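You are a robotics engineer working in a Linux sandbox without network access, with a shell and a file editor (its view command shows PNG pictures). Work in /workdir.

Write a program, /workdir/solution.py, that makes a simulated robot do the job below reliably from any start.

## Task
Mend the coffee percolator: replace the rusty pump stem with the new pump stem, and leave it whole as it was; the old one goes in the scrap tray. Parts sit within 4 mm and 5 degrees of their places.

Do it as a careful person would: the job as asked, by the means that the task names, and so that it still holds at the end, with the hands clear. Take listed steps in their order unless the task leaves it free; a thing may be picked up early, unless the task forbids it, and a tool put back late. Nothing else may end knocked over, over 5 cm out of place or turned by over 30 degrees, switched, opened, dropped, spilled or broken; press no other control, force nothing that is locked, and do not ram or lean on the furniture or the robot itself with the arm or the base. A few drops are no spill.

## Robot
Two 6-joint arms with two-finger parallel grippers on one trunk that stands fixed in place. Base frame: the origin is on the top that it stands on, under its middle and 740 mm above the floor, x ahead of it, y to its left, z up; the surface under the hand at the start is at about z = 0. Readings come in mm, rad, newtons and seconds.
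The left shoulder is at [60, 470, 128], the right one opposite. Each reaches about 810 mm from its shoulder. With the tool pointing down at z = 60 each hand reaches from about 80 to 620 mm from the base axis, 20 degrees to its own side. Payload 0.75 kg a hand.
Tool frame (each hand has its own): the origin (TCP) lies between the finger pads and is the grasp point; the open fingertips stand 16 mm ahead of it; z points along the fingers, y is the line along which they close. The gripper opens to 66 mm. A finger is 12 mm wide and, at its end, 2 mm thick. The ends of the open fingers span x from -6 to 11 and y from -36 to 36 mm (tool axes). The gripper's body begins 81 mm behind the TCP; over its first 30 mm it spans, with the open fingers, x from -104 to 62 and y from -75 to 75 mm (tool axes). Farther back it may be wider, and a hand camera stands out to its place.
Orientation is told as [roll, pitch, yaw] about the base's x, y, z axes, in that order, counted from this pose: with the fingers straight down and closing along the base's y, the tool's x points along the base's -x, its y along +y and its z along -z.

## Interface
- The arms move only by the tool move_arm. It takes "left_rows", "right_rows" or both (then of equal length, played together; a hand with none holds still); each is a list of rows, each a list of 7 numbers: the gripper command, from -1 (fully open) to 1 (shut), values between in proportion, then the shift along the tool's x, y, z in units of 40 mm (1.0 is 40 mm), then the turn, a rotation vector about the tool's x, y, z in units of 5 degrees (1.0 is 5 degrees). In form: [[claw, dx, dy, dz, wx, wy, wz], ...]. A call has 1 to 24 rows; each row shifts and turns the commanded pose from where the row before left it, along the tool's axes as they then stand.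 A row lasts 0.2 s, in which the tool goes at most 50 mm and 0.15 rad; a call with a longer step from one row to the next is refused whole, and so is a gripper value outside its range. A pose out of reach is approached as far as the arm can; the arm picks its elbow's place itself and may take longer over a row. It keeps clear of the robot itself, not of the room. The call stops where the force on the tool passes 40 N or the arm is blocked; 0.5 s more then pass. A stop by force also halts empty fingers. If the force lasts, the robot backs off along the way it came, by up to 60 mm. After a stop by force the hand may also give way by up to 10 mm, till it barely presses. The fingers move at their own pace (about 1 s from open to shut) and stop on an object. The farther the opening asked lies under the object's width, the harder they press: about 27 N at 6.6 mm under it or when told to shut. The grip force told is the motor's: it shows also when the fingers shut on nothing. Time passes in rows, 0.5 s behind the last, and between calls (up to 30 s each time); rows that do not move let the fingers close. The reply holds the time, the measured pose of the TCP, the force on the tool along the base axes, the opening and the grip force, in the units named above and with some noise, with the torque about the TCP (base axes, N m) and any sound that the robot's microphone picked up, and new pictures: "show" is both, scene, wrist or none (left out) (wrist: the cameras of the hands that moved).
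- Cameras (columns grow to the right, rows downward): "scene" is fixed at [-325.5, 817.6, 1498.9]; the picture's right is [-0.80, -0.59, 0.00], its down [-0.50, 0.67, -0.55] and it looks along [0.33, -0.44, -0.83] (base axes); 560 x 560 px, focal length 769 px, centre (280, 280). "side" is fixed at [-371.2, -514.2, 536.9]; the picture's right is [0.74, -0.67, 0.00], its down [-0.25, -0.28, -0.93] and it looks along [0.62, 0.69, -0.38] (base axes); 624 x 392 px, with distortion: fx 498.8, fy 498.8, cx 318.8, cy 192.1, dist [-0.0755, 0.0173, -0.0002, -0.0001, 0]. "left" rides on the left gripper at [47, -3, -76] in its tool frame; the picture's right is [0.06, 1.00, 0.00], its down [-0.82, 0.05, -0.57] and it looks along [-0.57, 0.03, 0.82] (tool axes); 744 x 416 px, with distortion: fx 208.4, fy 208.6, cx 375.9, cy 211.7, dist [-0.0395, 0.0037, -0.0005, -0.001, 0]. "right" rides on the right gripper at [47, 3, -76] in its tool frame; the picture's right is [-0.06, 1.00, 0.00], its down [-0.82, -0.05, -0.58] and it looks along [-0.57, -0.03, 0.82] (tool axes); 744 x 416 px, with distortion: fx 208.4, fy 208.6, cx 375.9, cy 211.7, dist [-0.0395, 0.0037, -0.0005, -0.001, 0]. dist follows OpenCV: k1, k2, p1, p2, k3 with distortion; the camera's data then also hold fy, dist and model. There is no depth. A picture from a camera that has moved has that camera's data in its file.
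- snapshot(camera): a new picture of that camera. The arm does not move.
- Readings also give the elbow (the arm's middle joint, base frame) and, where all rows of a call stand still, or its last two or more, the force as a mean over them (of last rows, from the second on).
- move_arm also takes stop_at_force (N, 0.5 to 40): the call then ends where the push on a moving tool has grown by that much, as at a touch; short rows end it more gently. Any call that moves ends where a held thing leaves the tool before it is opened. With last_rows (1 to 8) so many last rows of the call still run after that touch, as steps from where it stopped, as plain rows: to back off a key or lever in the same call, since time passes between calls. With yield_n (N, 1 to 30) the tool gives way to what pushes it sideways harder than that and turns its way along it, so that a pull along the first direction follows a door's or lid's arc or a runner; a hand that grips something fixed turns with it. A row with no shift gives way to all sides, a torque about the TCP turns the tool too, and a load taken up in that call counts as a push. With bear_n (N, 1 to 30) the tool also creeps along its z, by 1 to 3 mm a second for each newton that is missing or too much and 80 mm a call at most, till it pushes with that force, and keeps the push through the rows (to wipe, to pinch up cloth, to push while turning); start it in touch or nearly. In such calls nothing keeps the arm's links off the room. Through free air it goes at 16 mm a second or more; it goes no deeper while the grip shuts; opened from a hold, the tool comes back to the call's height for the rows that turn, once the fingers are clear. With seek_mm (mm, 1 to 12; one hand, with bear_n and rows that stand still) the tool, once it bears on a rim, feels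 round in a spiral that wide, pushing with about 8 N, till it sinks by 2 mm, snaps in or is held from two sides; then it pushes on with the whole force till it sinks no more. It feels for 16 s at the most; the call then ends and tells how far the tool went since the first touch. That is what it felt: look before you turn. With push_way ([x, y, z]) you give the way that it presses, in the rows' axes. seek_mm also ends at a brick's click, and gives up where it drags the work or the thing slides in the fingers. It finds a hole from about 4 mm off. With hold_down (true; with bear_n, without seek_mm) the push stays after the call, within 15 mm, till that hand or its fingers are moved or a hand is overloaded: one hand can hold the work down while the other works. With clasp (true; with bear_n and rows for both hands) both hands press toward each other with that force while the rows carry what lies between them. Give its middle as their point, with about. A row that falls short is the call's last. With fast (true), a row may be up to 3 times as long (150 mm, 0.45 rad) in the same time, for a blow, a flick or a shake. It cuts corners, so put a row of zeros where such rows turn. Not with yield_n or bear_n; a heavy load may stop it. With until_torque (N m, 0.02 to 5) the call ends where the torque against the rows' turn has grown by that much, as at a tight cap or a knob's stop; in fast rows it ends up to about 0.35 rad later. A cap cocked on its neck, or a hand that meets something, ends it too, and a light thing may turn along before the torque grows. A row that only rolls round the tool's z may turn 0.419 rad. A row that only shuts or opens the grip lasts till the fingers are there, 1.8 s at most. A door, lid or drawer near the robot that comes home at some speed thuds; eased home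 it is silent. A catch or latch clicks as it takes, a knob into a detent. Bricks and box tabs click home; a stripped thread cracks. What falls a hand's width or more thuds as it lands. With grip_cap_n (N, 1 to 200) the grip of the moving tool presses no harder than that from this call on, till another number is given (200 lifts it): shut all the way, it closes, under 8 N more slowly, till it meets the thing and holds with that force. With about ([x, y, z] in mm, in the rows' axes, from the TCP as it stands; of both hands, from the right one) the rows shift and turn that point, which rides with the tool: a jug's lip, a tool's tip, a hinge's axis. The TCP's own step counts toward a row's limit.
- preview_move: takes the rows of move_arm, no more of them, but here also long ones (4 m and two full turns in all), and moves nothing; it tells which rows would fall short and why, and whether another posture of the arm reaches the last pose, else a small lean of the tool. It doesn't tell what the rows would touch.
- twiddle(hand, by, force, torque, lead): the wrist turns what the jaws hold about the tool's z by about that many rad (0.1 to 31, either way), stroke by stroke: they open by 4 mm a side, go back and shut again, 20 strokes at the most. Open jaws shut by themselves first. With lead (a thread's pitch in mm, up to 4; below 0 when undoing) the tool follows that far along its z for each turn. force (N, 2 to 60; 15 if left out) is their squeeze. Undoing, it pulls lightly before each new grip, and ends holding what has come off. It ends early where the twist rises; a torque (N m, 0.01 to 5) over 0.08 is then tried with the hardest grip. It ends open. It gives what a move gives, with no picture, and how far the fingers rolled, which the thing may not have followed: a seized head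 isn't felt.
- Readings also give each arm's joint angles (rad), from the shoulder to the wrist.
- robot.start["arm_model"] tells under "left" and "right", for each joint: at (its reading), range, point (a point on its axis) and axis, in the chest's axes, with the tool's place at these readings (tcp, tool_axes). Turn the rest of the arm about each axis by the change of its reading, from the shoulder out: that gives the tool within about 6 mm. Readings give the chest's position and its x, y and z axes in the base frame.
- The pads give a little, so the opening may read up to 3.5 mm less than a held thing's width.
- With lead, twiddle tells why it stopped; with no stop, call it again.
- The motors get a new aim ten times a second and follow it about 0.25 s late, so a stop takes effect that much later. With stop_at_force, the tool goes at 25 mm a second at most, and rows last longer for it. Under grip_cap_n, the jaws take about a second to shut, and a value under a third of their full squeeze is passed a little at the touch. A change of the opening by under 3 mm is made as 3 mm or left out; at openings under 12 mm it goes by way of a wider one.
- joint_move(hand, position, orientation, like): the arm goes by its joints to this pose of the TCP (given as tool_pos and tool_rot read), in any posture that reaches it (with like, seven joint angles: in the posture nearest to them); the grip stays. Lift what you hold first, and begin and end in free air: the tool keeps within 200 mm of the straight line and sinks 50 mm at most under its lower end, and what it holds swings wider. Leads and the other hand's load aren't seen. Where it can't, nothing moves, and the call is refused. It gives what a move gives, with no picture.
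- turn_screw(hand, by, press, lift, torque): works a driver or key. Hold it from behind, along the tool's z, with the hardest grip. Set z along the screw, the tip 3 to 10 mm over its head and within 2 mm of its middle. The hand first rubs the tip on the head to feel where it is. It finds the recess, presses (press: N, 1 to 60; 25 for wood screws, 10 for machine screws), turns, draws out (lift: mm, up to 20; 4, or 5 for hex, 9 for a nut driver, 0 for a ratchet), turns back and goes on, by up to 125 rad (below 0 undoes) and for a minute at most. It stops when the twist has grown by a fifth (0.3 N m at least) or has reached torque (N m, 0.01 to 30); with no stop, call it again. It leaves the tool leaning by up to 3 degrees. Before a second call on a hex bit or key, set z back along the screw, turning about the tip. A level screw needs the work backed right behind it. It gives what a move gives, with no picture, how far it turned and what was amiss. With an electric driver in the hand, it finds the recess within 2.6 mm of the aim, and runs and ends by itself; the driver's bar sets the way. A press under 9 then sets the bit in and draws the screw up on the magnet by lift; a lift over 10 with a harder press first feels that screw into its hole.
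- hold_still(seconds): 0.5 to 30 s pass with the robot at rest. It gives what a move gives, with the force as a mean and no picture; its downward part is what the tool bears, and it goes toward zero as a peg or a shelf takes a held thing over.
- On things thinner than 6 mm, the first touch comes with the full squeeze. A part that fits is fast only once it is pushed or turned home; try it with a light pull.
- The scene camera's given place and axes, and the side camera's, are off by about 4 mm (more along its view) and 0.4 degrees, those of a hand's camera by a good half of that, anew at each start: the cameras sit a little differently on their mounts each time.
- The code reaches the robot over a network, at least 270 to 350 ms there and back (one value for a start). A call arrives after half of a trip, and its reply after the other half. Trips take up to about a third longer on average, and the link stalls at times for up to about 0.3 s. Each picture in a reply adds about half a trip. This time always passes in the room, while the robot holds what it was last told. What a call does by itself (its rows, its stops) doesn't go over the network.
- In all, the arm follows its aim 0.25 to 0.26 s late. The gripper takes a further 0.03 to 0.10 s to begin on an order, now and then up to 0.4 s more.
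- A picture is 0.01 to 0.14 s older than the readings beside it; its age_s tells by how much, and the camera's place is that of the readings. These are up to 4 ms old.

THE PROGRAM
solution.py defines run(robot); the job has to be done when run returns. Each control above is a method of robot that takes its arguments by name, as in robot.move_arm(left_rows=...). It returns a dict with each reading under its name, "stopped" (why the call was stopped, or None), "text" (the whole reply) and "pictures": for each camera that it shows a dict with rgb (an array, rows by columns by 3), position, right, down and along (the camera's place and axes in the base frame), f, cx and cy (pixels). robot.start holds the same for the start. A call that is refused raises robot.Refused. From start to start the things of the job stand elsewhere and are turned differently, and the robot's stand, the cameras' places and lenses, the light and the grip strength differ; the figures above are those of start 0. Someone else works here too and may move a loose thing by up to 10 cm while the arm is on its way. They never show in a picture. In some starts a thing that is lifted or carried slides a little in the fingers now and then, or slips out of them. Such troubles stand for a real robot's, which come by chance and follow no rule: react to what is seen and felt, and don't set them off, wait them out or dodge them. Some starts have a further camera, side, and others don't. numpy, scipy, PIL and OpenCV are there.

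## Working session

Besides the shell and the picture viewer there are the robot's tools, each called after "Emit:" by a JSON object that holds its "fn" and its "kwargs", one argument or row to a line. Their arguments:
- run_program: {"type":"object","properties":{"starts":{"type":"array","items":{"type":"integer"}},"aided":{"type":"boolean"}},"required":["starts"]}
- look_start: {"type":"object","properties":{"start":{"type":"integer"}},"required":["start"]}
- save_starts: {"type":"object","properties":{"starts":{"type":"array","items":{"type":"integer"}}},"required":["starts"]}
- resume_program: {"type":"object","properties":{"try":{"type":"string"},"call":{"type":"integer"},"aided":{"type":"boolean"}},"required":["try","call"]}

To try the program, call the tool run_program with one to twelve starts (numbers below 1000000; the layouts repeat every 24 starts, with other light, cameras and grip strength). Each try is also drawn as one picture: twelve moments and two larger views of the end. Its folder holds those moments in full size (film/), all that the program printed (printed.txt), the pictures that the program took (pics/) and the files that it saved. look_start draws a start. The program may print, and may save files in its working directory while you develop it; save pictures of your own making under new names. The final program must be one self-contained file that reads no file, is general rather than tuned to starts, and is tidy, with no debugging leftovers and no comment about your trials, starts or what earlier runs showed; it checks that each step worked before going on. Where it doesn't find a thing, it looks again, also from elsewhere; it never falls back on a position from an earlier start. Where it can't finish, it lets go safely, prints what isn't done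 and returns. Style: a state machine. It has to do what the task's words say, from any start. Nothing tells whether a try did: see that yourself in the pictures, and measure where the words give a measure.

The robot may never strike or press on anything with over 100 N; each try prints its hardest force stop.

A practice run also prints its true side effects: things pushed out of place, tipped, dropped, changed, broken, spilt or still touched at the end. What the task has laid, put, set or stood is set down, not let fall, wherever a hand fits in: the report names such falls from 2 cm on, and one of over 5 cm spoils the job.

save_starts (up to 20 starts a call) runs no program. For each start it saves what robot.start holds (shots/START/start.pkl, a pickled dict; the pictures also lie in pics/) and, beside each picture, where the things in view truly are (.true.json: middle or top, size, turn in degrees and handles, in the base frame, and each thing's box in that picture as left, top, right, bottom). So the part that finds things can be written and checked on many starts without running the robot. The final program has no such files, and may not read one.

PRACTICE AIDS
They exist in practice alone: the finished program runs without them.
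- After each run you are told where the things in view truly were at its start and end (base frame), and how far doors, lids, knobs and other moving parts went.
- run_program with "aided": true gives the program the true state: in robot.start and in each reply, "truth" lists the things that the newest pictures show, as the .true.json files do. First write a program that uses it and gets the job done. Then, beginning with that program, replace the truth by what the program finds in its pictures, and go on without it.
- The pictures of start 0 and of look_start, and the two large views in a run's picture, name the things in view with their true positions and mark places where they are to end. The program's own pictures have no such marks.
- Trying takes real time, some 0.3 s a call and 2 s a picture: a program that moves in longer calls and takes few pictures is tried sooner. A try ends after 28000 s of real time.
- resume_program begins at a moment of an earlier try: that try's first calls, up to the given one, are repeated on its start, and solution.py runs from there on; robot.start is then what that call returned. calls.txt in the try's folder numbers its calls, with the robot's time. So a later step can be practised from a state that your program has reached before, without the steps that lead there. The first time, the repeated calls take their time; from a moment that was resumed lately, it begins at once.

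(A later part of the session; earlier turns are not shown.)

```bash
        axes = self.upright_axes(seat)
        arm.travel(at_height(seat.foot, CLEAR) - axes @ part.pose.foot, axes, self.carry_height(), pace=25.0)
        self.see_pot_past_part()
        if apart(self.pot.pose.foot, seat.foot) > 35:
            return State.PLAN
        for height in (100, 60) if part is self.new else (part.mouth + 15,):
            arm.glide(part.pose.foot, self.way_in(height), self.upright_axes(seat))
            if height > 90 and part is not self.lid:
                self.see_rim(arm, self.look(arm), Slack(4, 1, 0.05), least=70)
        arm.glide(part.pose.foot, self.way_in(part.mouth + 3), within=0.7)
        if part in (self.basket, self.spreader):
            if arm.feel_down(13):
                raise Trouble(f"the {part.name} did not find the stem")
            arm.glide(part.pose.foot, Pose(self.pot.pose.point(part.seat + 3), UP), within=1.0)
        self.touch_down(self.pot.pose.point(part.seat)[2], 7 if part is self.new else 3.5)
        self.let_go(Where.POT)
        return State.INSPECT

    def inspect(self):
        """Measure how the part sits in the pot; one that is off is taken out and fitted again."""
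        part = self.part
        self.see(part, Slack(8, 3, 3))
        seat = self.pot.pose.point(part.seat)
        off = max(apart(part.pose.point(height), seat) for height in (0, part.shape.height))
        allowed = 2.6 if part.failures < 2 else 3.6
        part.seated = max(off, abs(part.pose.foot[2] - seat[2])) < allowed and part.pose.lean() < allowed
        print("inspect", part.name, (part.pose.foot - seat).round(1), round(off, 1), round(part.pose.lean(), 1))
        if not part.seated:
            raise Trouble(f"the {part.name} sits {off:.1f} mm off")
        return State.PLAN

    def recover(self):
        """After trouble: find out what the hand holds, get it up into free air, and note what has to be sought."""
        arm, part = self.arm, self.part
        if isinstance(self.trouble, Missing):
            self.trouble.thing.where = Where.LOST
        elif part:
            part.failures += 1
        if part and part.where is Where.HAND:
            arm.loaded = arm.grip(0) >= 3
            if not arm.loaded:
                part.pose, part.where, part.failures = upright(arm.from_hand(part.pose).foot), Where.LOST, 0
                arm.grip(part.width + 16)
        arm.rise(self.carry_height() if arm.loaded else 210)
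        if arm.loaded:
            self.look(arm)
        return State.PLAN

    def finish(self):
        """Put down what is still held and take the hands clear."""
        self.troubles = np.inf
        if self.arm.loaded:
            self.spot = self.free_spot([self.arm], self.tilt)
            self.park()
        for arm in self.arms:
            arm.go_home()
        return State.END

    # -- choosing

    def next_part(self):
        if self.old.where is not Where.TRAY:
            return next((part for part in self.parts[:3] if part.where not in (Where.TABLE, Where.TRAY)), self.old)
        return next((part for part in (self.new, self.basket, self.spreader, self.lid) if not part.seated), None)

    def all_hands(self):
        return [(arm, tilt) for arm in self.arms for tilt in TILTS]

    def best_hand(self, hands, poses):
        """The cost, arm and tilt with which the part is best handled at all these poses."""
        costs = [tilt + sum(self.stance(arm, tilt, p)[0] + apart(p.foot, arm.shoulder) / 200 for p in poses)
                 for arm, tilt in hands]
        return min(costs), *hands[int(np.argmin(costs))]

    def others(self):
        """The things that stand on the table, but for the part in question."""
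        return [t for t in (self.pot, self.tray, *self.parts) if t.where is Where.TABLE and t is not self.part]

    def posts_near(self, place):
        """What the hand has to keep clear of, as upright posts."""
        posts = [TRUNK, *self.table.posts[apart(self.table.posts, place) < 220]]
        for thing in self.others():
            x, y, _ = thing.pose.foot
            if thing is self.pot and apart(place, thing.pose.foot) < 55:
                posts += [(x + dx, y + dy, 2, POT.height) for dx, dy, _ in circle(52, 48)]
            elif thing is self.tray:
                posts += [(x, y, thing.spread, 30)] * bool(apart(place, thing.pose.foot) > 80)
            else:
                posts.append((x, y, 12 if thing.shape is STEM else thing.spread, thing.shape.height))
        return np.array(posts)

    def stance(self, arm, tilt, pose):
        """The cost and the tool axes of the best way to hold the part at this pose."""
        part, posts, best = self.part, self.posts_near(pose.foot), (np.inf, None)
        tcp = pose.point(part.grip)
        for swing in SWINGS:
            axes = turn_onto(UP, pose.axis) @ arm.attitude(pose.foot, tilt, swing)
            if arm.reaches(tcp, axes) and arm.reaches(at_height(tcp, CLEAR + part.grip), axes):
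                cost = abs(swing) / 4 + 2 * max(8 - clearance(tcp, axes, part.opening, posts), 0)
                best = min(best, (cost, axes), key=lambda b: b[0])
            if best[0] <= abs(swing) / 4:
                break
        return best if best[1] is not None else (np.inf, arm.attitude(pose.foot, tilt))

    def free_spot(self, arms, tilt):
        """A clear place on the table for the part, which these arms reach."""
        part, table = self.part, self.table
        places, low = table.places, part.shape is not STEM
        start = self.arm.tcp if part.where is Where.HAND else part.pose.foot
        gaps = [table.bare_round - part.spread - 30, places[:, 0] - 110, apart(places, (0, 0)) - 160]
        gaps += [apart(places, arm.shoulder) - 235 for arm in self.arms]
        gaps += [apart(places, spot) - 80 for spot in self.bad_spots]
        way = np.min([table.openness(start + share * (places - start)) for share in np.linspace(0.3, 1, 8)], 0)
        costs = 4 * np.maximum(140 - table.openness(places), 0) + 8 * np.maximum(90 - way, 0)
        costs += np.max([apart(places, arm.shoulder) for arm in arms], 0) * (0.5 if len(arms) == 1 else 3)
        costs += apart(places, start) * (len(arms) == 1)
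        for thing in self.others():
            gaps.append(apart(places, thing.pose.foot) - thing.spread - part.spread - 20)
            tall = thing.shape in (POT, STEM) and low
            costs += 6 * np.maximum((60 if tall else 20) - gaps[-1], 0)
        fitting = np.min(gaps, 0) > 0
        for place in places[fitting][np.argsort(costs[fitting])]:
            tcp = at_height(place, CLEAR + part.grip)
            if all(arm.reaches(tcp, arm.attitude(place, tilt if arm is self.arm else 26)) for arm in arms):
                return place
        raise Trouble(f"there is no clear place for the {part.name}")

    # -- finding

    def room_cameras(self):
        return [name for name in ("scene", "side") if name in self.robot.start["pictures"]]

    def look_round(self):
        for arm in self.arms:
            arm.go_home()
        self.room_views = [View(self.robot.snapshot(camera=name)["pictures"][name]) for name in self.room_cameras()]
        self.room_views += [self.look(arm) for arm in self.arms]
        self.views += self.room_views

    def likely_places(self, thing):
        if thing.pose is not None:
            yield thing.pose.foot
            self.look_round()
        places = grid((250, 0), 620, max(7, thing.spread / 8))
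        places = places[(abs(places[:, 0] - 260) < 420) & (apart(places, (0, 0)) > 75)]
        for other in self.others():
            places = places[apart(places, other.pose.foot) > 45]
        views = self.room_views + (self.views[:2] if thing.pose is None else [])
        found = sorted((p for v in views for p in peaks(places, thing.score(v, places), 0.3, 90)), key=lambda p: -p[0])
        yield from [p for k, (_, p) in enumerate(found) if all(apart(p, q) > 60 for _, q in found[:k])][:4]
        for y in (-400, -200, 0, 200, 400):
            yield from (np.array([x, y, 0.0]) for x in (170, 370))

    def view_place(self, place):
        """Bring a hand's camera over a place; returns its arm, or None if none gets there."""
        for tilt in TILTS:
            for arm in sorted(self.arms, key=lambda a: (not a.loaded, apart(a.shoulder, place))):
                axes, z = arm.attitude(place, tilt), self.carry_height() if arm.loaded else 260
                tcp = arm.viewpoint(at_height(place, 60), axes, z)
                if arm.reaches(tcp, axes) and clearance(tcp, axes, FULL_OPENING, np.array([TRUNK])) > 0:
                    self.clear_way(arm)
                    if not arm.loaded:
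                        arm.set_opening(FULL_OPENING)
                    arm.travel(tcp, axes, over=z)
                    return arm
        return None

    def recognise(self, arm, view, thing, place):
        """Tell whether the picture shows the thing near place, and note how it stands."""
        wide = Slack(130, 6, 4)
        if thing is self.tray:
            middle = tray_middle(view, place)
            if middle is not None:
                thing.pose, thing.where = upright(middle), Where.TABLE
            return middle is not None
        if thing is self.pot:
            return self.see_rim(arm, view, wide, place=place, least=45 if arm.loaded else 70)
        seen = sight(view, thing.shape, [upright(place, arm.floor)], wide)
        if self.is_sighted(view, thing, seen):
            thing.pose = upright(seen.pose.foot, seen.pose.foot[2])
            thing.where = Where.TRAY if in_tray(view, thing.pose, thing.spread) else Where.TABLE
            return True
        if apart(place, self.pot.pose.foot) < 150 and thing.pose is not None:
            self.see_rim(arm, view, Slack(20, 4, 0.05), least=45)
            shape = STEM_IN_POT if thing.shape is STEM else thing.shape
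            heights = [thing.seat] if thing.shape is STEM else np.arange(thing.seat, 137, 6)
            guesses = [pose for z in heights for pose in leaning(Pose(self.pot.pose.point(z), UP), (8, 16, 24), 0)]
            seen = sight(view, shape, guesses, Slack(36, 0.5 if thing.shape is STEM else 4, 4))
            if self.is_sighted(view, thing, seen) and apart(seen.pose.foot, self.pot.pose.foot) < 55:
                thing.pose, thing.where = seen.pose, Where.POT
                return True
        return False

    def is_sighted(self, view, part, seen):
        taken = any(o.shape is part.shape and apart(o.pose.foot, seen.pose.foot) < 25 for o in self.others())
        return seen.support > 0.7 and seen.points > 40 and (seen.holes > 30 or not part.shape.holes) and not taken

    # -- seeing from close by

    def look(self, arm):
        """A picture from a hand. If that holds a part, measure how it sits there and mask it."""
        view, part = arm.look(), self.part
        if arm.loaded:
            grasp = arm.from_hand(part.grasp)
            seen = sight(view, part.shape, [grasp], Slack(4, 1.5, 2))
            if seen.support < 0.75:
                turns = [turn(np.radians(angle) * arm.axes[:, 1]) for angle in (0, -6, 6, -12, 12, -19, 19, -27, 27)]
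                guesses = [Pose(arm.tcp + t @ (grasp.point(-slide) - arm.tcp), t @ grasp.axis)
                           for slide in range(-4, 29, 4) for t in turns]
                slid = sight(view, part.shape, guesses, Slack(6, 2.5, 3))
                if slid.support > max(seen.support + 0.1, 0.6):
                    seen, part.grasp = slid, arm.to_hand(slid.pose)
            if seen.support > 0.6:
                part.pose = arm.to_hand(seen.pose)
            pose = arm.from_hand(part.pose)
            view.discs = part.shape.discs(pose, 2.0)
        return view

    def see_rim(self, arm, view, slack, least, place=None):
        """Measure the pot by its rim, or by the lid while that is on; tells whether enough of it showed."""
        foot = at_height(self.pot.pose.foot if place is None else place, arm.floor)
        shape, height = (LID, self.lid.seat) if self.lid.seated else (POT, 0)
        seen = sight(view, shape, [Pose(foot + height * UP, UP)], slack)
        if seen.support < 0.72 or seen.points < least:
            return False
        pose = arm.level(view, seen.pose, height) if slack.lean > 1 and seen.points > 100 else seen.pose
        self.move_pot(upright(pose.foot, pose.foot[2] - height))
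        return True

    def move_pot(self, pose):
        for part in self.parts:
            if part.where is Where.POT:
                old = part.pose or Pose(pose.point(part.seat), UP)
                part.pose = Pose(old.foot + pose.foot - (self.pot.pose or pose).foot, old.axis)
        self.pot.pose, self.pot.where = pose, Where.TABLE

    def see_pot_past_part(self):
        """Measure the pot from over it. Where the held part hides the rim, look past it from either side."""
        arm = self.arm
        if self.part is not self.lid and self.see_rim(arm, self.look(arm), Slack(25, 4, 0.05), least=70):
            return
        found, across = [], unit(arm.axes[:, 1] * (1, 1, 0))
        for shift in (48, -96):
            arm.nudge(shift * across)
            if not self.see_rim(arm, self.look(arm), Slack(25, 1, 0.05), least=45):
                raise Missing(self.pot)
            found.append(self.pot.pose.foot)
        if apart(*found) > 15:
            raise Missing(self.pot)
        self.move_pot(Pose(np.mean(found, 0), UP))
        arm.nudge((self.pot.pose.foot - arm.from_hand(self.part.pose).foot) * (1, 1, 0))

    def see(self, part, slack):
        """Measure a part that stands in the pot or on the table, from over it."""
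        arm = self.arm
        view = arm.look()
        if part.where is not Where.POT:
            height = TRAY_FLOOR if part.where is Where.TRAY else 0.0
            seen = sight(view, part.shape, [upright(part.pose.foot, arm.floor + height)], slack)
            if not self.is_sighted(view, part, seen):
                raise Missing(part)
            part.pose = arm.level(view, seen.pose, height)
            return view
        covered = part is self.lid and not part.seated
        if not covered and not self.see_rim(arm, view, slack, least=60) and part.pose.lean() < 4:
            raise Missing(self.pot)
        if part.shape is STEM:
            seen = sight(view, STEM_IN_POT, [part.pose], Slack(10, 0.5, 2))
        else:
            seen = sight(view, part.shape, [part.pose], slack._replace(reach=min(slack.reach, 20)))
        if not self.is_sighted(view, part, seen):
            raise Missing(part)
        part.pose = seen.pose
        return view

    # -- handling

    def clear_way(self, arm):
        for other in self.arms:
            if other is not arm:
                other.go_home()

    def carry_height(self):
        return CLEAR + np.linalg.norm(self.part.pose.foot)

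    def upright_axes(self, pose):
        """Tool axes that hold the part upright at this pose."""
        axes = self.stance(self.arm, self.tilt, pose)[1]
        return turn_onto(axes @ self.part.pose.axis, UP) @ axes

    def way_in(self, height):
        """The line down which the part goes in: that of the stem's tip where it is threaded on it, else the pot's."""
        under = {self.basket: self.new, self.spreader: self.basket}.get(self.part)
        middle = under.pose.point(self.part.mouth - under.seat) if under else self.pot.pose.foot
        return upright(middle, self.pot.pose.point(height)[2])

    def touch_down(self, level, allowed):
        """Lower the part till something bears it, which has to be at about this level."""
        arm, part = self.arm, self.part
        for force in (6.0, 12.0):
            if not arm.feel_down(max(arm.from_hand(part.pose).foot[2] - level, 0) + 18, force):
                raise Trouble(f"nothing bears the {part.name}")
            if arm.from_hand(part.pose).foot[2] - level > allowed:
                self.look(arm)
            print("touch", part.name, round(arm.from_hand(part.pose).foot[2] - level, 1))
            if arm.from_hand(part.pose).foot[2] - level <= allowed:
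                return
        raise Trouble(f"the {part.name} rests on something")

    def let_go(self, where):
        arm, part = self.arm, self.part
        foot = arm.from_hand(part.pose).foot
        arm.grip(part.width + 16)
        part.pose, part.where = upright(foot, self.pot.pose.point(part.seat)[2] if where is Where.POT else foot[2]), where
        arm.rise(foot[2] + part.shape.height + 55)

    def set_down(self, pose, where):
        """Stand the part on the table or in the tray, and see that it stands there."""
        arm, part = self.arm, self.part
        axes = self.upright_axes(pose)
        self.clear_way(arm)
        arm.travel(pose.point(40) - axes @ part.pose.foot, axes, self.carry_height(), pace=25.0)
        self.bad_spots.append(pose.foot)
        self.touch_down(pose.foot[2] + arm.floor, 12)
        self.bad_spots.pop()
        self.let_go(where)
        view = self.see(part, Slack(14, 4, 3))
        part.where = Where.TRAY if in_tray(view, part.pose, part.spread) else Where.TABLE


def run(robot):
    Job(robot).run()
E
python3 - <<'E'
p='/workdir/src/00_head.py'; s=open(p).read()
s=s.replace("from collections import namedtuple\n","from collections import namedtuple\nfrom dataclasses import dataclass\nfrom enum import Enum\nfrom functools import partial\nfrom typing import Callable\n")
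open(p,'w').write(s)
p='/workdir/src/25_find.py'; s=open(p).read()
s=s.replace("TRAY_HALF = 80.0\n\n\n","").replace("def stem_score(view, places, colours=(\"metal\",)):","def stem_score(view, places, colours):")
s=s.replace("in any camera\n\ndef facing","in any camera\n\ndef facing")
s=s.replace('''def peaks(''','''def tray_middle(view, place):
    """The middle of the tray, if a hand's camera shows most of it near place."""
    places = grid(place, 210, 5) + 15 * UP
    red = (view.share("red", places[:, None])[0] > 0.5).reshape(2 * (int(np.sqrt(len(places))),))
    patches = ndimage.label(ndimage.binary_opening(red))[0].ravel()
    if not patches.any():
        return None
    largest = places[patches == np.bincount(patches)[1:].argmax() + 1]
    middle, sides, _ = cv2.minAreaRect(largest[:, :2].astype(np.float32))
    return middle if 110 < min(sides) and max(sides) < 220 else None


def in_tray(view, pose, radius):
    red, shown = view.share("red", pose.foot + circle(radius + 10, 24))
    return red > 0.5 * shown


def peaks(''')
open(p,'w').write(s)
E
cat > dev/hook.py <<'E'


# ================= development hooks (not in the final file)
import pickle as _pk, traceback as _tb, sys as _sys
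np.set_printoptions(suppress=True, precision=1, linewidth=220)
_print = print
_log = open('log.txt', 'w')
def print(*a, **k):
    _print(*a, file=_log, flush=True)
    if a and str(a[0]).startswith(('Not done', 'Traceback', 'Done', 'Trouble')): _print(str(a[0]).replace('; the commanded pose is now the measured one', '')[:1500])
_S = dict(n=0, truth=None, t=0, calls=0, k=0)
def _name(shape):
    return next((k for k, v in globals().items() if v is shape and k.isupper()), '?')
_sight = sight
def sight(view, shape, guesses, slack):
    r = _sight(view, shape, guesses, slack)
    _S['k'] += 1; tag = '%03d' % _S['k']
    print(f'   #{tag} pic{getattr(view,"n","?")} {_name(shape)} r{slack.reach:.0f} g{len(guesses)} sup {r.support:.2f} n {r.points} h {r.holes} foot {r.pose.foot} d {r.pose.foot - guesses[0].foot} lean {np.degrees(r.pose.axis[:2])}')
    _pk.dump(dict(n=getattr(view,"n",None), position=view.position, axes=view.axes, clear=np.packbits(view.clear), discs=view.discs, shape=_name(shape), expected=tuple(guesses[0]), guesses=[tuple(g) for g in guesses], slack=tuple(slack), reach=slack.reach, result=tuple(r.pose), support=r.support, truth=_S['truth']), open(f'f_{tag}.pkl', 'wb'))
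    return r
_vinit = View.__init__
def _vi(self, picture, *a, **k):
    _vinit(self, picture, *a, **k)
    if '_n' not in picture:
        _S['n'] += 1; picture['_n'] = _S['n']
        _pk.dump({k: (x if k != 'rgb' else cv2.imencode('.png', np.ascontiguousarray(x))[1]) for k, x in picture.items()}, open('p_%03d.pkl' % _S['n'], 'wb'))
    self.n = picture['_n']
View.__init__ = _vi
def _true():
    return [(x['name'].split()[0][:5]+x['name'].split()[-1][:4], [int(c) for c in x['centre']], x['tilt']) for x in _S['truth'] or [] if 'centre' in x and x['name'] not in ('leaflet',)]
class _Robot:
    def __init__(s, r): s.r = r; s.start = r.start; s.Refused = r.Refused
    def __getattr__(s, name):
        f = getattr(s.r, name)
        def g(**k):
            o = f(**k)
            if name != 'preview_move': _S['calls'] += 1
            if 'truth' in o and o['truth']: _S['truth'] = o['truth']
            if 'time' in o: _S['t'] = o['time']; _S['o'] = o
            extra = [l for l in o['text'].split('\n') if not l.startswith(('time', 'left_', 'right_', 'chest', 'taken', 'truth', 'left joints', 'right joints', 'every row'))]
            if extra or o['stopped']: print('   !!', name, [e[:50] if 'as much as was asked' in e else e[:300] for e in extra])
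            return o
        return g
_play = Arm.play
def _pl(self, rows, **k):
    try: return _play(self, rows, **k)
    finally:
        if k.get('show') != 'wrist': print(f'  c{_S["calls"]} t{_S["t"]} {self.side[0]} n{len(rows)} tcp {self.tcp} lag {self.tcp - self.aim[0]} F {np.array(_S["o"][self.side + "_wrist_force"])} w {self.opening} skew {np.degrees(Rotation.from_matrix(self.skew).as_rotvec())[:2]}')
Arm.play = _pl
def _wrap(name):
    f = getattr(Job, name)
    def g(self):
        if name != 'plan': print('>>', name.upper(), getattr(self.sought if name == 'search' else self.part, 'name', ''), self.arm.side, 'tilt', self.tilt, 'spot', self.spot)
        try: return f(self)
        finally:
            if name != 'plan' and _S['truth']: print('   TRUE', _true())
    setattr(Job, name, g)
for _n in State:
    if _n.name != 'END': _wrap(_n.name.lower())
_run = run
def run(robot):
    try: _run(_Robot(robot))
    except Exception: print(_tb.format_exc())
E
dev/build.sh; rm -rf runs/00[34]_*
```

```text
1305 solution.py
```

Emit:
{"fn": "run_program", "kwargs": {
  "starts": [0,3],
  "aided": true
}}

```text
start 0: the program ran to its end; ended at 444 s after 264 calls; force stops 0; side effects: none; picture: runs/010_start0/film.png
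truly, at the start (base frame, mm): percolator pot middle [225.0, -14.0, 63.0], turned -22.0 degrees; pump stem middle [336.0, -171.0, 59.0], turned 172.0 degrees; percolator lid middle [218.0, -11.0, 143.0], turned -22.0 degrees; perc scrap top [129.0, 211.0, 4.0], turned -89.0 degrees; leaflet middle [515.0, 109.0, 133.0], turned -93.0 degrees; scrap tray middle [129.0, 211.0, 15.0], turned -89.0 degrees
truly, at the end (base frame, mm): percolator pot middle [225.0, -14.0, 63.0], turned -22.0 degrees; pump stem middle [217.0, -11.0, 63.0], turned -162.0 degrees; coffee basket middle [217.0, -11.0, 80.0], turned -25.0 degrees; coffee spreader middle [217.0, -12.0, 108.0], turned -25.0 degrees; percolator lid middle [217.0, -10.0, 143.0], turned -22.0 degrees; rusty pump stem middle [136.0, 205.0, 63.0], turned -31.0 degrees; perc scrap top [129.0, 211.0, 4.0], turned -89.0 degrees; scrap tray middle [129.0, 211.0, 15.0], turned -89.0 degrees
Trouble at SCRAP: the scrap tray is not where it was
Trouble at SCRAP: the scrap tray is not where it was
Trouble at SCRAP: the scrap tray is not where it was
Trouble at SCRAP: the scrap tray is not where it was
Trouble at SCRAP: the scrap tray is not where it was
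Done: the percolator is mended.

start 3: the program ran to its end; ended at 367 s after 212 calls; force stops 0; side effects: none; picture: runs/010_start3/film.png
truly, at the start (base frame, mm): percolator pot middle [176.0, -33.0, 63.0], turned -100.0 degrees; pump stem middle [363.0, -29.0, 59.0], turned 134.0 degrees; percolator lid middle [178.0, -25.0, 143.0], turned -100.0 degrees; perc scrap top [237.0, 257.0, 4.0], turned -112.0 degrees; scrap tray middle [237.0, 257.0, 15.0], turned -112.0 degrees; leaflet middle [592.0, 46.0, 133.0], turned -107.0 degrees
truly, at the end (base frame, mm): percolator pot middle [176.0, -33.0, 63.0], turned -100.0 degrees; pump stem middle [178.0, -26.0, 63.0], turned 153.0 degrees; coffee spreader middle [178.0, -26.0, 108.0], turned -101.0 degrees; percolator lid middle [178.0, -27.0, 143.0], turned -99.0 degrees; rusty pump stem middle [244.0, 251.0, 63.0], turned -73.0 degrees; perc scrap top [237.0, 257.0, 4.0], turned -112.0 degrees; scrap tray middle [237.0, 257.0, 15.0], turned -112.0 degrees
Done: the percolator is mended.
```

```bash
cd /workdir && ls && wc -l src/* && cat src/00_head.py src/10_view.py src/20_parts.py
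```

```text
__pycache__
dev
pics
runs
shots
solution.py
src
start0
   81 src/00_head.py
  146 src/10_view.py
  172 src/20_parts.py
   70 src/25_find.py
  229 src/30_arm.py
   55 src/35_things.py
  489 src/40_job.py
 1242 total
"""Mend the coffee percolator: swap its rusty pump stem for the new one.

Lid, spreader and basket are lifted out and parked on the table, the rusty stem
is stood in the scrap tray, and the percolator is built up again round the new
stem. The arms are soft and their readings are off by millimetres and degrees,
so every grasp and every fit is guided by the hand's own camera.

Lengths are in mm, in the base frame.
"""
from collections import namedtuple
from dataclasses import dataclass
from enum import Enum
from functools import partial
from typing import Callable

import cv2
import numpy as np
from scipy import ndimage
from scipy.spatial.transform import Rotation

UP = np.array([0.0, 0.0, 1.0])


def unit(v):
    return v / np.linalg.norm(v, axis=-1, keepdims=True)


def turn(rotvec):
    return Rotation.from_rotvec(rotvec).as_matrix()


def turn_onto(a, b):
    """The shortest rotation that takes direction a onto direction b."""
    axis = np.cross(a, b)
    sine = np.linalg.norm(axis)
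    return turn(axis * np.arctan2(sine, a @ b) / sine) if sine > 1e-9 else np.eye(3)


def angle_between(a, b):
    return np.degrees(np.arccos(np.clip(a @ b, -1.0, 1.0)))


def apart(a, b):
    """Distance seen from above."""
    return np.linalg.norm(np.asarray(a)[..., :2] - np.asarray(b)[..., :2], axis=-1)


def at_height(place, z):
    return np.array([place[0], place[1], z], float)


def ramp(value, zero, one):
    return np.clip((value - zero) / (one - zero), 0.0, 1.0)


def grid(middle, reach, step):
    """Points on the table's plane, in a square round middle."""
    steps = np.arange(-round(reach / step), round(reach / step) + 1) * float(step)
    return np.stack(np.meshgrid(middle[0] + steps, middle[1] + steps, 0.0, indexing="ij"), -1).reshape(-1, 3)


def circle(radius, count, z=0.0):
    a = np.arange(count) * 2 * np.pi / count
    return np.stack([radius * np.cos(a), radius * np.sin(a), np.full(count, z)], -1)


class Pose(namedtuple("Pose", "foot axis")):
    """Where a round part is: the middle of its underside, and its axis."""

    def point(self, height):
        return self.foot + height * self.axis

    def place(self, points):
        return points @ turn_onto(UP, self.axis).T + self.foot

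    def lean(self):
        return angle_between(self.axis, UP)


def upright(place, z=0.0):
    return Pose(at_height(place, z), UP)


# ---------------------------------------------------------------- pictures

class View:
    """A picture together with the place and axes of its camera."""

    def __init__(self, picture, position=None, axes=None):
        self.rgb = np.asarray(picture["rgb"], np.float32)[..., :3] / 255
        self.position = np.array(picture["position"], float) if position is None else position
        self.axes = self.axes_of(picture) if axes is None else axes
        self.focal = np.array([picture["f"], picture.get("fy", picture["f"])], float)
        self.centre = np.array([picture["cx"], picture["cy"]], float)
        self.dist = np.array(picture.get("dist", np.zeros(5)), float)
        self.clear = np.ones(self.rgb.shape[:2], np.uint8)
        self.discs = []
        self._maps = {}

    @staticmethod
    def axes_of(picture):
        u, _, vt = np.linalg.svd(np.array([picture[k] for k in ("right", "down", "along")], float))
        return u @ vt

    def pixel(self, points):
        c = (points - self.position) @ self.axes.T
        depth = np.maximum(c[..., 2], 1e-3)
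        x, y = c[..., 0] / depth, c[..., 1] / depth
        k1, k2, p1, p2, k3 = self.dist
        r2 = np.minimum(x * x + y * y, 7.0)
        gain = 1 + r2 * (k1 + r2 * (k2 + r2 * k3))
        u = x * gain + 2 * p1 * x * y + p2 * (r2 + 2 * x * x)
        v = y * gain + p1 * (r2 + 2 * y * y) + 2 * p2 * x * y
        return np.stack([u, v], -1) * self.focal + self.centre

    def undistorted(self, pixels):
        """The rays through pixels, in the camera's axes."""
        if not len(pixels):
            return np.zeros((0, 3))
        (fx, fy), (cx, cy) = self.focal, self.centre
        matrix = np.array([[fx, 0, cx], [0, fy, cy], [0, 0, 1]])
        flat = cv2.undistortPointsIter(np.asarray(pixels, float).reshape(-1, 1, 2), matrix, self.dist,
                                       None, None, (cv2.TERM_CRITERIA_COUNT, 20, 0))[:, 0]
        return unit(np.c_[flat, np.ones(len(flat))])

    def lookup(self, image, pixels):
        """Nearest-pixel values; outside the picture, those of its border."""
        rows, cols = image.shape[:2]
        return image[np.clip(np.rint(pixels[..., 1]), 0, rows - 1).astype(int),
                     np.clip(np.rint(pixels[..., 0]), 0, cols - 1).astype(int)]

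    def shows(self, points, pixels, discs=()):
        """Which points lie in the picture, behind neither a finger nor a disc."""
        rows, cols = self.clear.shape
        seen = ((pixels > 2) & (pixels < (cols - 3, rows - 3))).all(-1) & (self.lookup(self.clear, pixels) > 0)
        return seen & self.unhidden(self.position, points, [*self.discs, *discs])

    @staticmethod
    def unhidden(eye, points, discs):
        seen, lines = np.ones(points.shape[:-1], bool), points - eye
        for middle, normal, radius in discs:
            share = ((middle - eye) @ normal) / (lines @ normal + 1e-9)
            off = np.linalg.norm(eye + lines * share[..., None] - middle, axis=-1)
            seen &= ~((share > 0) & (share < 0.995) & (off < radius))
        return seen

    def colour(self, name):
        """How surely each pixel is table, metal, blue, red, rust or lit at all, from 0 to 1."""
        if name not in self._maps:
            soft = cv2.GaussianBlur(self.rgb, (0, 0), 0.7)
            r, g, b = np.log(soft + 0.03).transpose(2, 0, 1)
            light, yellow, red = soft.max(2), (r + g) / 2 - b, r - g
            sample = (yellow > 0.35) & (red > -0.2) & (red < 0.3) & (light > 0.3) & (self.clear > 0)
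            if sample.sum() > 2000:
                red, share = red - np.median(red[sample]), yellow / np.median(yellow[sample])
            else:
                share = yellow / 0.65
            neutral = ramp(abs(red), 0.26, 0.16)
            self._maps.update(
                table=ramp(share, 0.55, 0.78) * ramp(abs(red), 0.18, 0.1) * ramp(light, 0.14, 0.22),
                metal=ramp(share, 0.75, 0.5) * ramp(yellow, -0.5, -0.3) * neutral * ramp(light, 0.14, 0.24),
                blue=ramp(b - r, 0.3, 0.55) * ramp(b - g, 0.08, 0.25),
                red=ramp(red, 0.5, 0.8),
                rust=ramp(red, 0.12, 0.3) * ramp(light, 0.08, 0.16),
                lit=ramp(light, 0.14, 0.26))
        return self._maps[name]

    def share(self, name, points):
        """The share of a colour over the last axis of points, and how many of them are in view."""
        pixels = self.pixel(points)
        seen = self.shows(points, pixels)
        return (self.lookup(self.colour(name), pixels) * seen).mean(-1), seen.mean(-1)

    def slopes(self, blur):
        """Colour slopes along columns and rows, relative to the local brightness."""
        if blur not in self._maps:
            soft = cv2.GaussianBlur(self.rgb, (0, 0), blur)
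            scale = blur / (soft.mean(2, keepdims=True) + 0.12)
            self._maps[blur] = np.stack([np.gradient(soft, axis=1) * scale, np.gradient(soft, axis=0) * scale], 2)
        return self._maps[blur]

    def dark_spots(self):
        """The rays to small dark spots, such as perforations."""
        if "spots" not in self._maps:
            blob = ndimage.gaussian_laplace(np.log(self.rgb.mean(2) + 0.03), 1.1)
            peak = (blob == ndimage.maximum_filter(blob, 3)) & (blob > 0.05) & (self.clear > 0)
            v, u = np.add(np.nonzero(peak[1:-1, 1:-1]), 1)
            left, right, above, below = blob[v, u - 1], blob[v, u + 1], blob[v - 1, u], blob[v + 1, u]
            bend_u, bend_v = left + right - 2 * blob[v, u] - 1e-9, above + below - 2 * blob[v, u] - 1e-9
            pixels = np.c_[u + 0.5 * (left - right) / bend_u, v + 0.5 * (above - below) / bend_v]
            self._maps["spots"] = self.undistorted(pixels[(bend_u / bend_v > 0.4) & (bend_u / bend_v < 2.5)])
        return self._maps["spots"] @ self.axes

    def edges(self, pixels, normals, senses, reach):
        """For each pixel, how far along its normal the nearest strong edge lies (else NaN).

        A sense is the way the colour changes along the normal; zeros take any change."""
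        steps = np.arange(-reach - 1.0, reach + 1.01, 0.5)
        line = pixels[:, None] + steps[None, :, None] * normals[:, None]
        side = (normals[:, ::-1] * (1, -1))[:, None]
        profile = 0
        for k in (-1.0, 0.0, 1.0):
            at = (line + k * side).astype(np.float32)
            profile = profile + cv2.remap(self.rgb, at[..., 0], at[..., 1], cv2.INTER_CUBIC,
                                          borderMode=cv2.BORDER_REPLICATE) / 3
        change = ndimage.gaussian_filter1d(profile, 1.2, axis=1, order=1, mode="nearest") * 2
        slope = np.where(senses.any(1)[:, None], np.einsum("nsc,nc->ns", change, senses),
                         np.linalg.norm(change, axis=2))
        strength = slope / (profile.mean(2) + 0.12)
        peak = (slope[:, 1:-1] >= slope[:, :-2]) & (slope[:, 1:-1] > slope[:, 2:])
        merit = np.sqrt(np.maximum(strength[:, 1:-1], 0)) * peak / (1 + 0.5 * (steps[1:-1] / reach) ** 2)
        n, best = np.arange(len(pixels)), merit.argmax(1) + 1
        a, b, c = slope[n, best - 1], slope[n, best], slope[n, best + 1]
        found = peak[n, best - 1] & (strength[n, best] > 0.045)
        return np.where(found, steps[best] + 0.25 * (a - c) / np.minimum(a - 2 * b + c, -1e-9), np.nan)


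def robust_step(predict, state, misses, prior, spread, scale):
    """One Gauss-Newton step that leaves outliers aside. predict(state) is to grow by misses."""
    now = predict(state)
    slope = np.stack([(predict(state + step) - now) / step.sum() for step in np.diag(spread * 1e-3)], 1)
    change = np.zeros(len(state))
    for _ in range(5):
        weight = 1 / (1 + ((misses - slope @ change) / scale) ** 2) ** 2
        normal = slope.T @ (slope * weight[:, None]) + np.diag(spread ** -2.0)
        change = np.linalg.solve(normal, slope.T @ (weight * misses) + (prior - state) / spread ** 2)
    return state + change, misses - slope @ change


# ---------------------------------------------------------------- the parts and their outlines

ANY = np.zeros(3)
LIGHTER = np.full(3, 0.58)
UNBLUE = np.array([0.75, 0.65, 0.0])
UNRED = np.array([-0.9, -0.4, 0.0])
NEAR_SIDE, FAR_SIDE = (-0.7, 0.7), (1.5, 4.8)

# An edge round the axis. sense: how the colour changes outward; arc: the angles that show, 0 facing the camera.
Ring = namedtuple("Ring", "radius height count sense arc", defaults=(ANY, (0, 2 * np.pi)))
# The two sides of a round rod.
Rod = namedtuple("Rod", "radius low high count")


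class Shape(namedtuple("Shape", "radius height rings rods holes solids", defaults=((), None, ()))):
    """holes: (height, radii of the circles of holes); solids: (height, radius) of discs that hide things."""

    def outline(self, pose, eye):
        """Points on the edges, the way outward at each, the edges' tangents, senses and numbers."""
        to_eye = eye - pose.foot
        toward = unit(to_eye - (to_eye @ pose.axis) * pose.axis + (1e-6, 0, 0))
        across = np.cross(pose.axis, toward)
        pieces = []
        for ring in self.rings:
            a = np.linspace(*ring.arc, 2 * ring.count + 1)[1::2, None]
            out, tangent = np.cos(a) * toward + np.sin(a) * across, np.cos(a) * across - np.sin(a) * toward
            pieces.append((pose.point(ring.height) + ring.radius * out, out, tangent, ring.sense))
        for rod in self.rods:
            out = np.repeat([across, -across], rod.count, 0)
            heights = np.tile(np.linspace(rod.low, rod.high, rod.count), 2)[:, None]
            pieces.append((pose.point(heights) + rod.radius * out, out, np.tile(pose.axis, (len(out), 1)), ANY))
        columns = [(p, out, tangent, np.tile(sense, (len(p), 1)), np.full(len(p), number))
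                   for number, (p, out, tangent, sense) in enumerate(pieces)]
        return [np.concatenate(column) for column in zip(*columns)]

    def discs(self, pose, margin=0.0):
        return [(pose.point(height), pose.axis, radius + margin) for height, radius in self.solids]


POT = Shape(58.0, 125.0, [Ring(53.8, 125, 120, LIGHTER), Ring(49.9, 125, 60), Ring(57.8, 1, 20, ANY, NEAR_SIDE)],
            solids=[(125, 53.3)])
LID = Shape(54.5, 49.0, [Ring(54.5, 8, 140)], solids=[(8, 54.0), (25, 11), (35, 14), (44, 12)])
SPREADER = Shape(45.0, 15.0, [Ring(45.1, 3, 110), Ring(9.3, 15, 20), Ring(5.5, 15, 16, LIGHTER)],
                 holes=(3, 15 + 4.81 * np.arange(6)), solids=[(3, 44.6), (9, 9), (15, 5)])
BASKET = Shape(44.0, 40.0, [Ring(44, 40, 110), Ring(40.8, 40, 50), Ring(8.6, 40, 20), Ring(5.4, 40, 16, LIGHTER)],
               holes=(3, 13 + 4.8 * np.arange(6)), solids=[(0, 42), (20, 43), (39, 43.5)])
STEM = Shape(25.0, 118.0, [Ring(25, 2, 60), Ring(11, 56, 30), Ring(4.6, 116.5, 24, ANY, FAR_SIDE)],
             [Rod(4.5, 64, 112, 10)], solids=[(2, 24.5), (55, 10.8)] + [(h, 4.2) for h in (*range(60, 115, 5), 116)])
STEM_IN_POT = STEM._replace(rings=[Ring(4.6, 116.5, 40, UNRED, FAR_SIDE), Ring(11, 56, 24, UNRED)],
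                            rods=[Rod(4.5, 80, 114, 8)])

# How far a part may be from where it is expected: sideways and in height (mm), and in lean (degrees).
Slack = namedtuple("Slack", "reach height lean")
# support: the share of the visible outline that lies on edges; points, holes: how many edge points and holes agree.
Sighting = namedtuple("Sighting", "pose support points holes")


def outline_in(view, shape, pose):
    """The outline's points, with their pixels, normals, senses and edge numbers, and which ones show."""
    points, out, tangents, senses, numbers = shape.outline(pose, view.position)
    pixels = view.pixel(points)
    normals = unit(view.pixel(points + 0.01 * tangents) - pixels)[:, ::-1] * (1, -1)
    normals *= np.sign(((view.pixel(points + 0.01 * out) - pixels) * normals).sum(1))[:, None]
    return points, pixels, normals, senses, numbers, view.shows(points, pixels, shape.discs(pose))


def match_outline(view, shape, pose, shifts, blur):
    """For each shift of the pose, how well the outline lies on edges of the picture."""
    points, _, normals, senses, _, _ = outline_in(view, shape, pose)
    keep = np.nonzero(View.unhidden(view.position, points, shape.discs(pose)))[0][::2]
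    moved, normals, senses = points[keep] + shifts[:, None], normals[keep], senses[keep]
    pixels = view.pixel(moved)
    slopes = view.lookup(view.slopes(blur), pixels)
    across = slopes[..., 0, :] * normals[:, :1] + slopes[..., 1, :] * normals[:, 1:]
    along = np.linalg.norm(slopes[..., 0, :] * normals[:, 1:] - slopes[..., 1, :] * normals[:, :1], axis=-1)
    edge = np.where(senses.any(1), (across * senses).sum(-1), np.linalg.norm(across, axis=-1))
    seen = view.shows(moved, pixels)
    return (np.tanh(np.maximum(edge - 1.5 * along, 0) / 0.15) * seen).sum(1) / (seen.sum(1) + 0.15 * len(keep))


def hole_radii(view, rays, pose, height):
    """How far from the axis the rays meet the perforated face."""
    middle = pose.point(height)
    reach = ((middle - view.position) @ pose.axis) / np.minimum(rays @ pose.axis, -1e-3)
    return np.linalg.norm(view.position + rays * reach[:, None] - middle, axis=1)


def fit_outline(view, shape, pose, expected, slack, reaches):
    """Draw the outline onto the picture's edges, which are sought within ever fewer pixels."""
    pivot, frame = shape.rings[0].height, turn_onto(UP, expected.axis)

    def pose_of(state):
        axis = frame @ unit(np.r_[state[3:], 1.0])
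        return Pose(state[:3] - pivot * axis, axis)

    slant = pose.axis @ frame
    state = np.r_[pose.point(pivot), slant[:2] / slant[2]]
    prior = np.r_[state[:2], expected.point(pivot)[2], 0.0, 0.0]
    spread = np.r_[30.0, 30.0, slack.height, np.radians([slack.lean] * 2)]
    rays = np.zeros((0, 3))
    for reach in reaches:
        _, pixels, normals, senses, _, seen = outline_in(view, shape, pose_of(state))
        if seen.sum() < 12:
            return Sighting(pose, 0.0, 0, 0)
        misses = np.full(len(seen), np.nan)
        misses[seen] = view.edges(pixels[seen], normals[seen], senses[seen], reach)
        used = np.isfinite(misses)
        wanted = misses[used]
        scale = view.focal[0] / np.linalg.norm(state[:3] - view.position)
        if shape.holes and reach <= 2:
            height, radii = shape.holes
            off = radii - hole_radii(view, view.dark_spots(), pose_of(state), height)[:, None]
            off = off[np.arange(len(off)), abs(off).argmin(1)]
            rays, wanted = view.dark_spots()[abs(off) < 2], np.r_[wanted, scale * off[abs(off) < 2]]

        def predict(s):
            p = pose_of(s)
            along = (view.pixel(shape.outline(p, view.position)[0][used]) * normals[used]).sum(1)
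            return np.r_[along, scale * hole_radii(view, rays, p, shape.holes[0])] if len(rays) else along

        state, left = robust_step(predict, state, wanted, prior, spread, max(0.8, 0.6 * reach))
    points = int((abs(left[:used.sum()]) < 1.0).sum())
    support = points / max(seen.sum(), 0.2 * len(seen))
    return Sighting(pose_of(state), support, points, int((abs(left[used.sum():]) < 0.45).sum()))


def leaning(pose, degrees, pivot):
    """The pose, and the same leant all round by each of these angles, about the height pivot."""
    turns = [np.radians(angle) * way for angle in degrees for way in circle(1.0, 8) @ turn_onto(UP, pose.axis).T]
    axes = [pose.axis] + [turn(rotvec) @ pose.axis for rotvec in turns]
    return [Pose(pose.point(pivot) - pivot * axis, axis) for axis in axes]


def merit(sighting):
    return sighting.points * sighting.support + sighting.holes


def sharpen(view, shape, sighting, expected, slack):
    """Edges that lie close together may have been mistaken for each other: try other heights and leans."""
    pivot, shifts, starts = shape.rings[0].height, grid((0, 0), 4, 1), []
    middle = sighting.pose.point(pivot)
    line = view.position - middle
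    for z in expected.point(pivot)[2] + np.linspace(-1, 1, 5) * slack.height:
        level = Pose(middle + line * (z - middle[2]) / line[2] - pivot * expected.axis, expected.axis)
        for pose in leaning(level, [slack.lean], pivot):
            scores = match_outline(view, shape, pose, shifts, 1.0)
            starts.append((scores.max(), Pose(pose.foot + shifts[scores.argmax()], pose.axis)))
    poses = [sighting.pose] + [pose for _, pose in sorted(starts, key=lambda start: -start[0])[:4]]
    return max([sighting] + [fit_outline(view, shape, p, expected, slack, (4, 3, 2, 1.5, 1.5)) for p in poses], key=merit)


def sight(view, shape, guesses, slack):
    """Find a part within the slack of one of the guessed poses."""
    step = float(np.clip(slack.reach / 12, 1.0, 4.0))
    size = view.focal[0] / np.linalg.norm(guesses[0].point(shape.rings[0].height) - view.position)
    blur = float(np.clip(np.round(step * size), 2, 6) / 2)
    shifts, starts = grid((0, 0), slack.reach, step), []
    for guess in guesses:
        scores = match_outline(view, shape, guess, shifts, blur)
        starts += [(score, Pose(guess.foot + shift, guess.axis), guess)
                   for score, shift in peaks(shifts, scores, -1, 2 * step + 1)]
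    found = [(fit_outline(view, shape, guesses[0], guesses[0], slack, (2, 1.5, 1.5)), guesses[0])]
    for _, pose, guess in sorted(starts, key=lambda start: -start[0])[:3 + min(len(guesses) // 4, 7)]:
        found.append((fit_outline(view, shape, pose, guess, slack, (5, 3, 2, 1.5)), guess))
    best, guess = max(found, key=lambda f: merit(f[0]))
    if max(slack.height, slack.lean) > 2:
        best = sharpen(view, shape, best, guess, slack)
        if 0.4 < best.support < 0.8:
            best = sharpen(view, shape, best, guess, slack)
    return best
```

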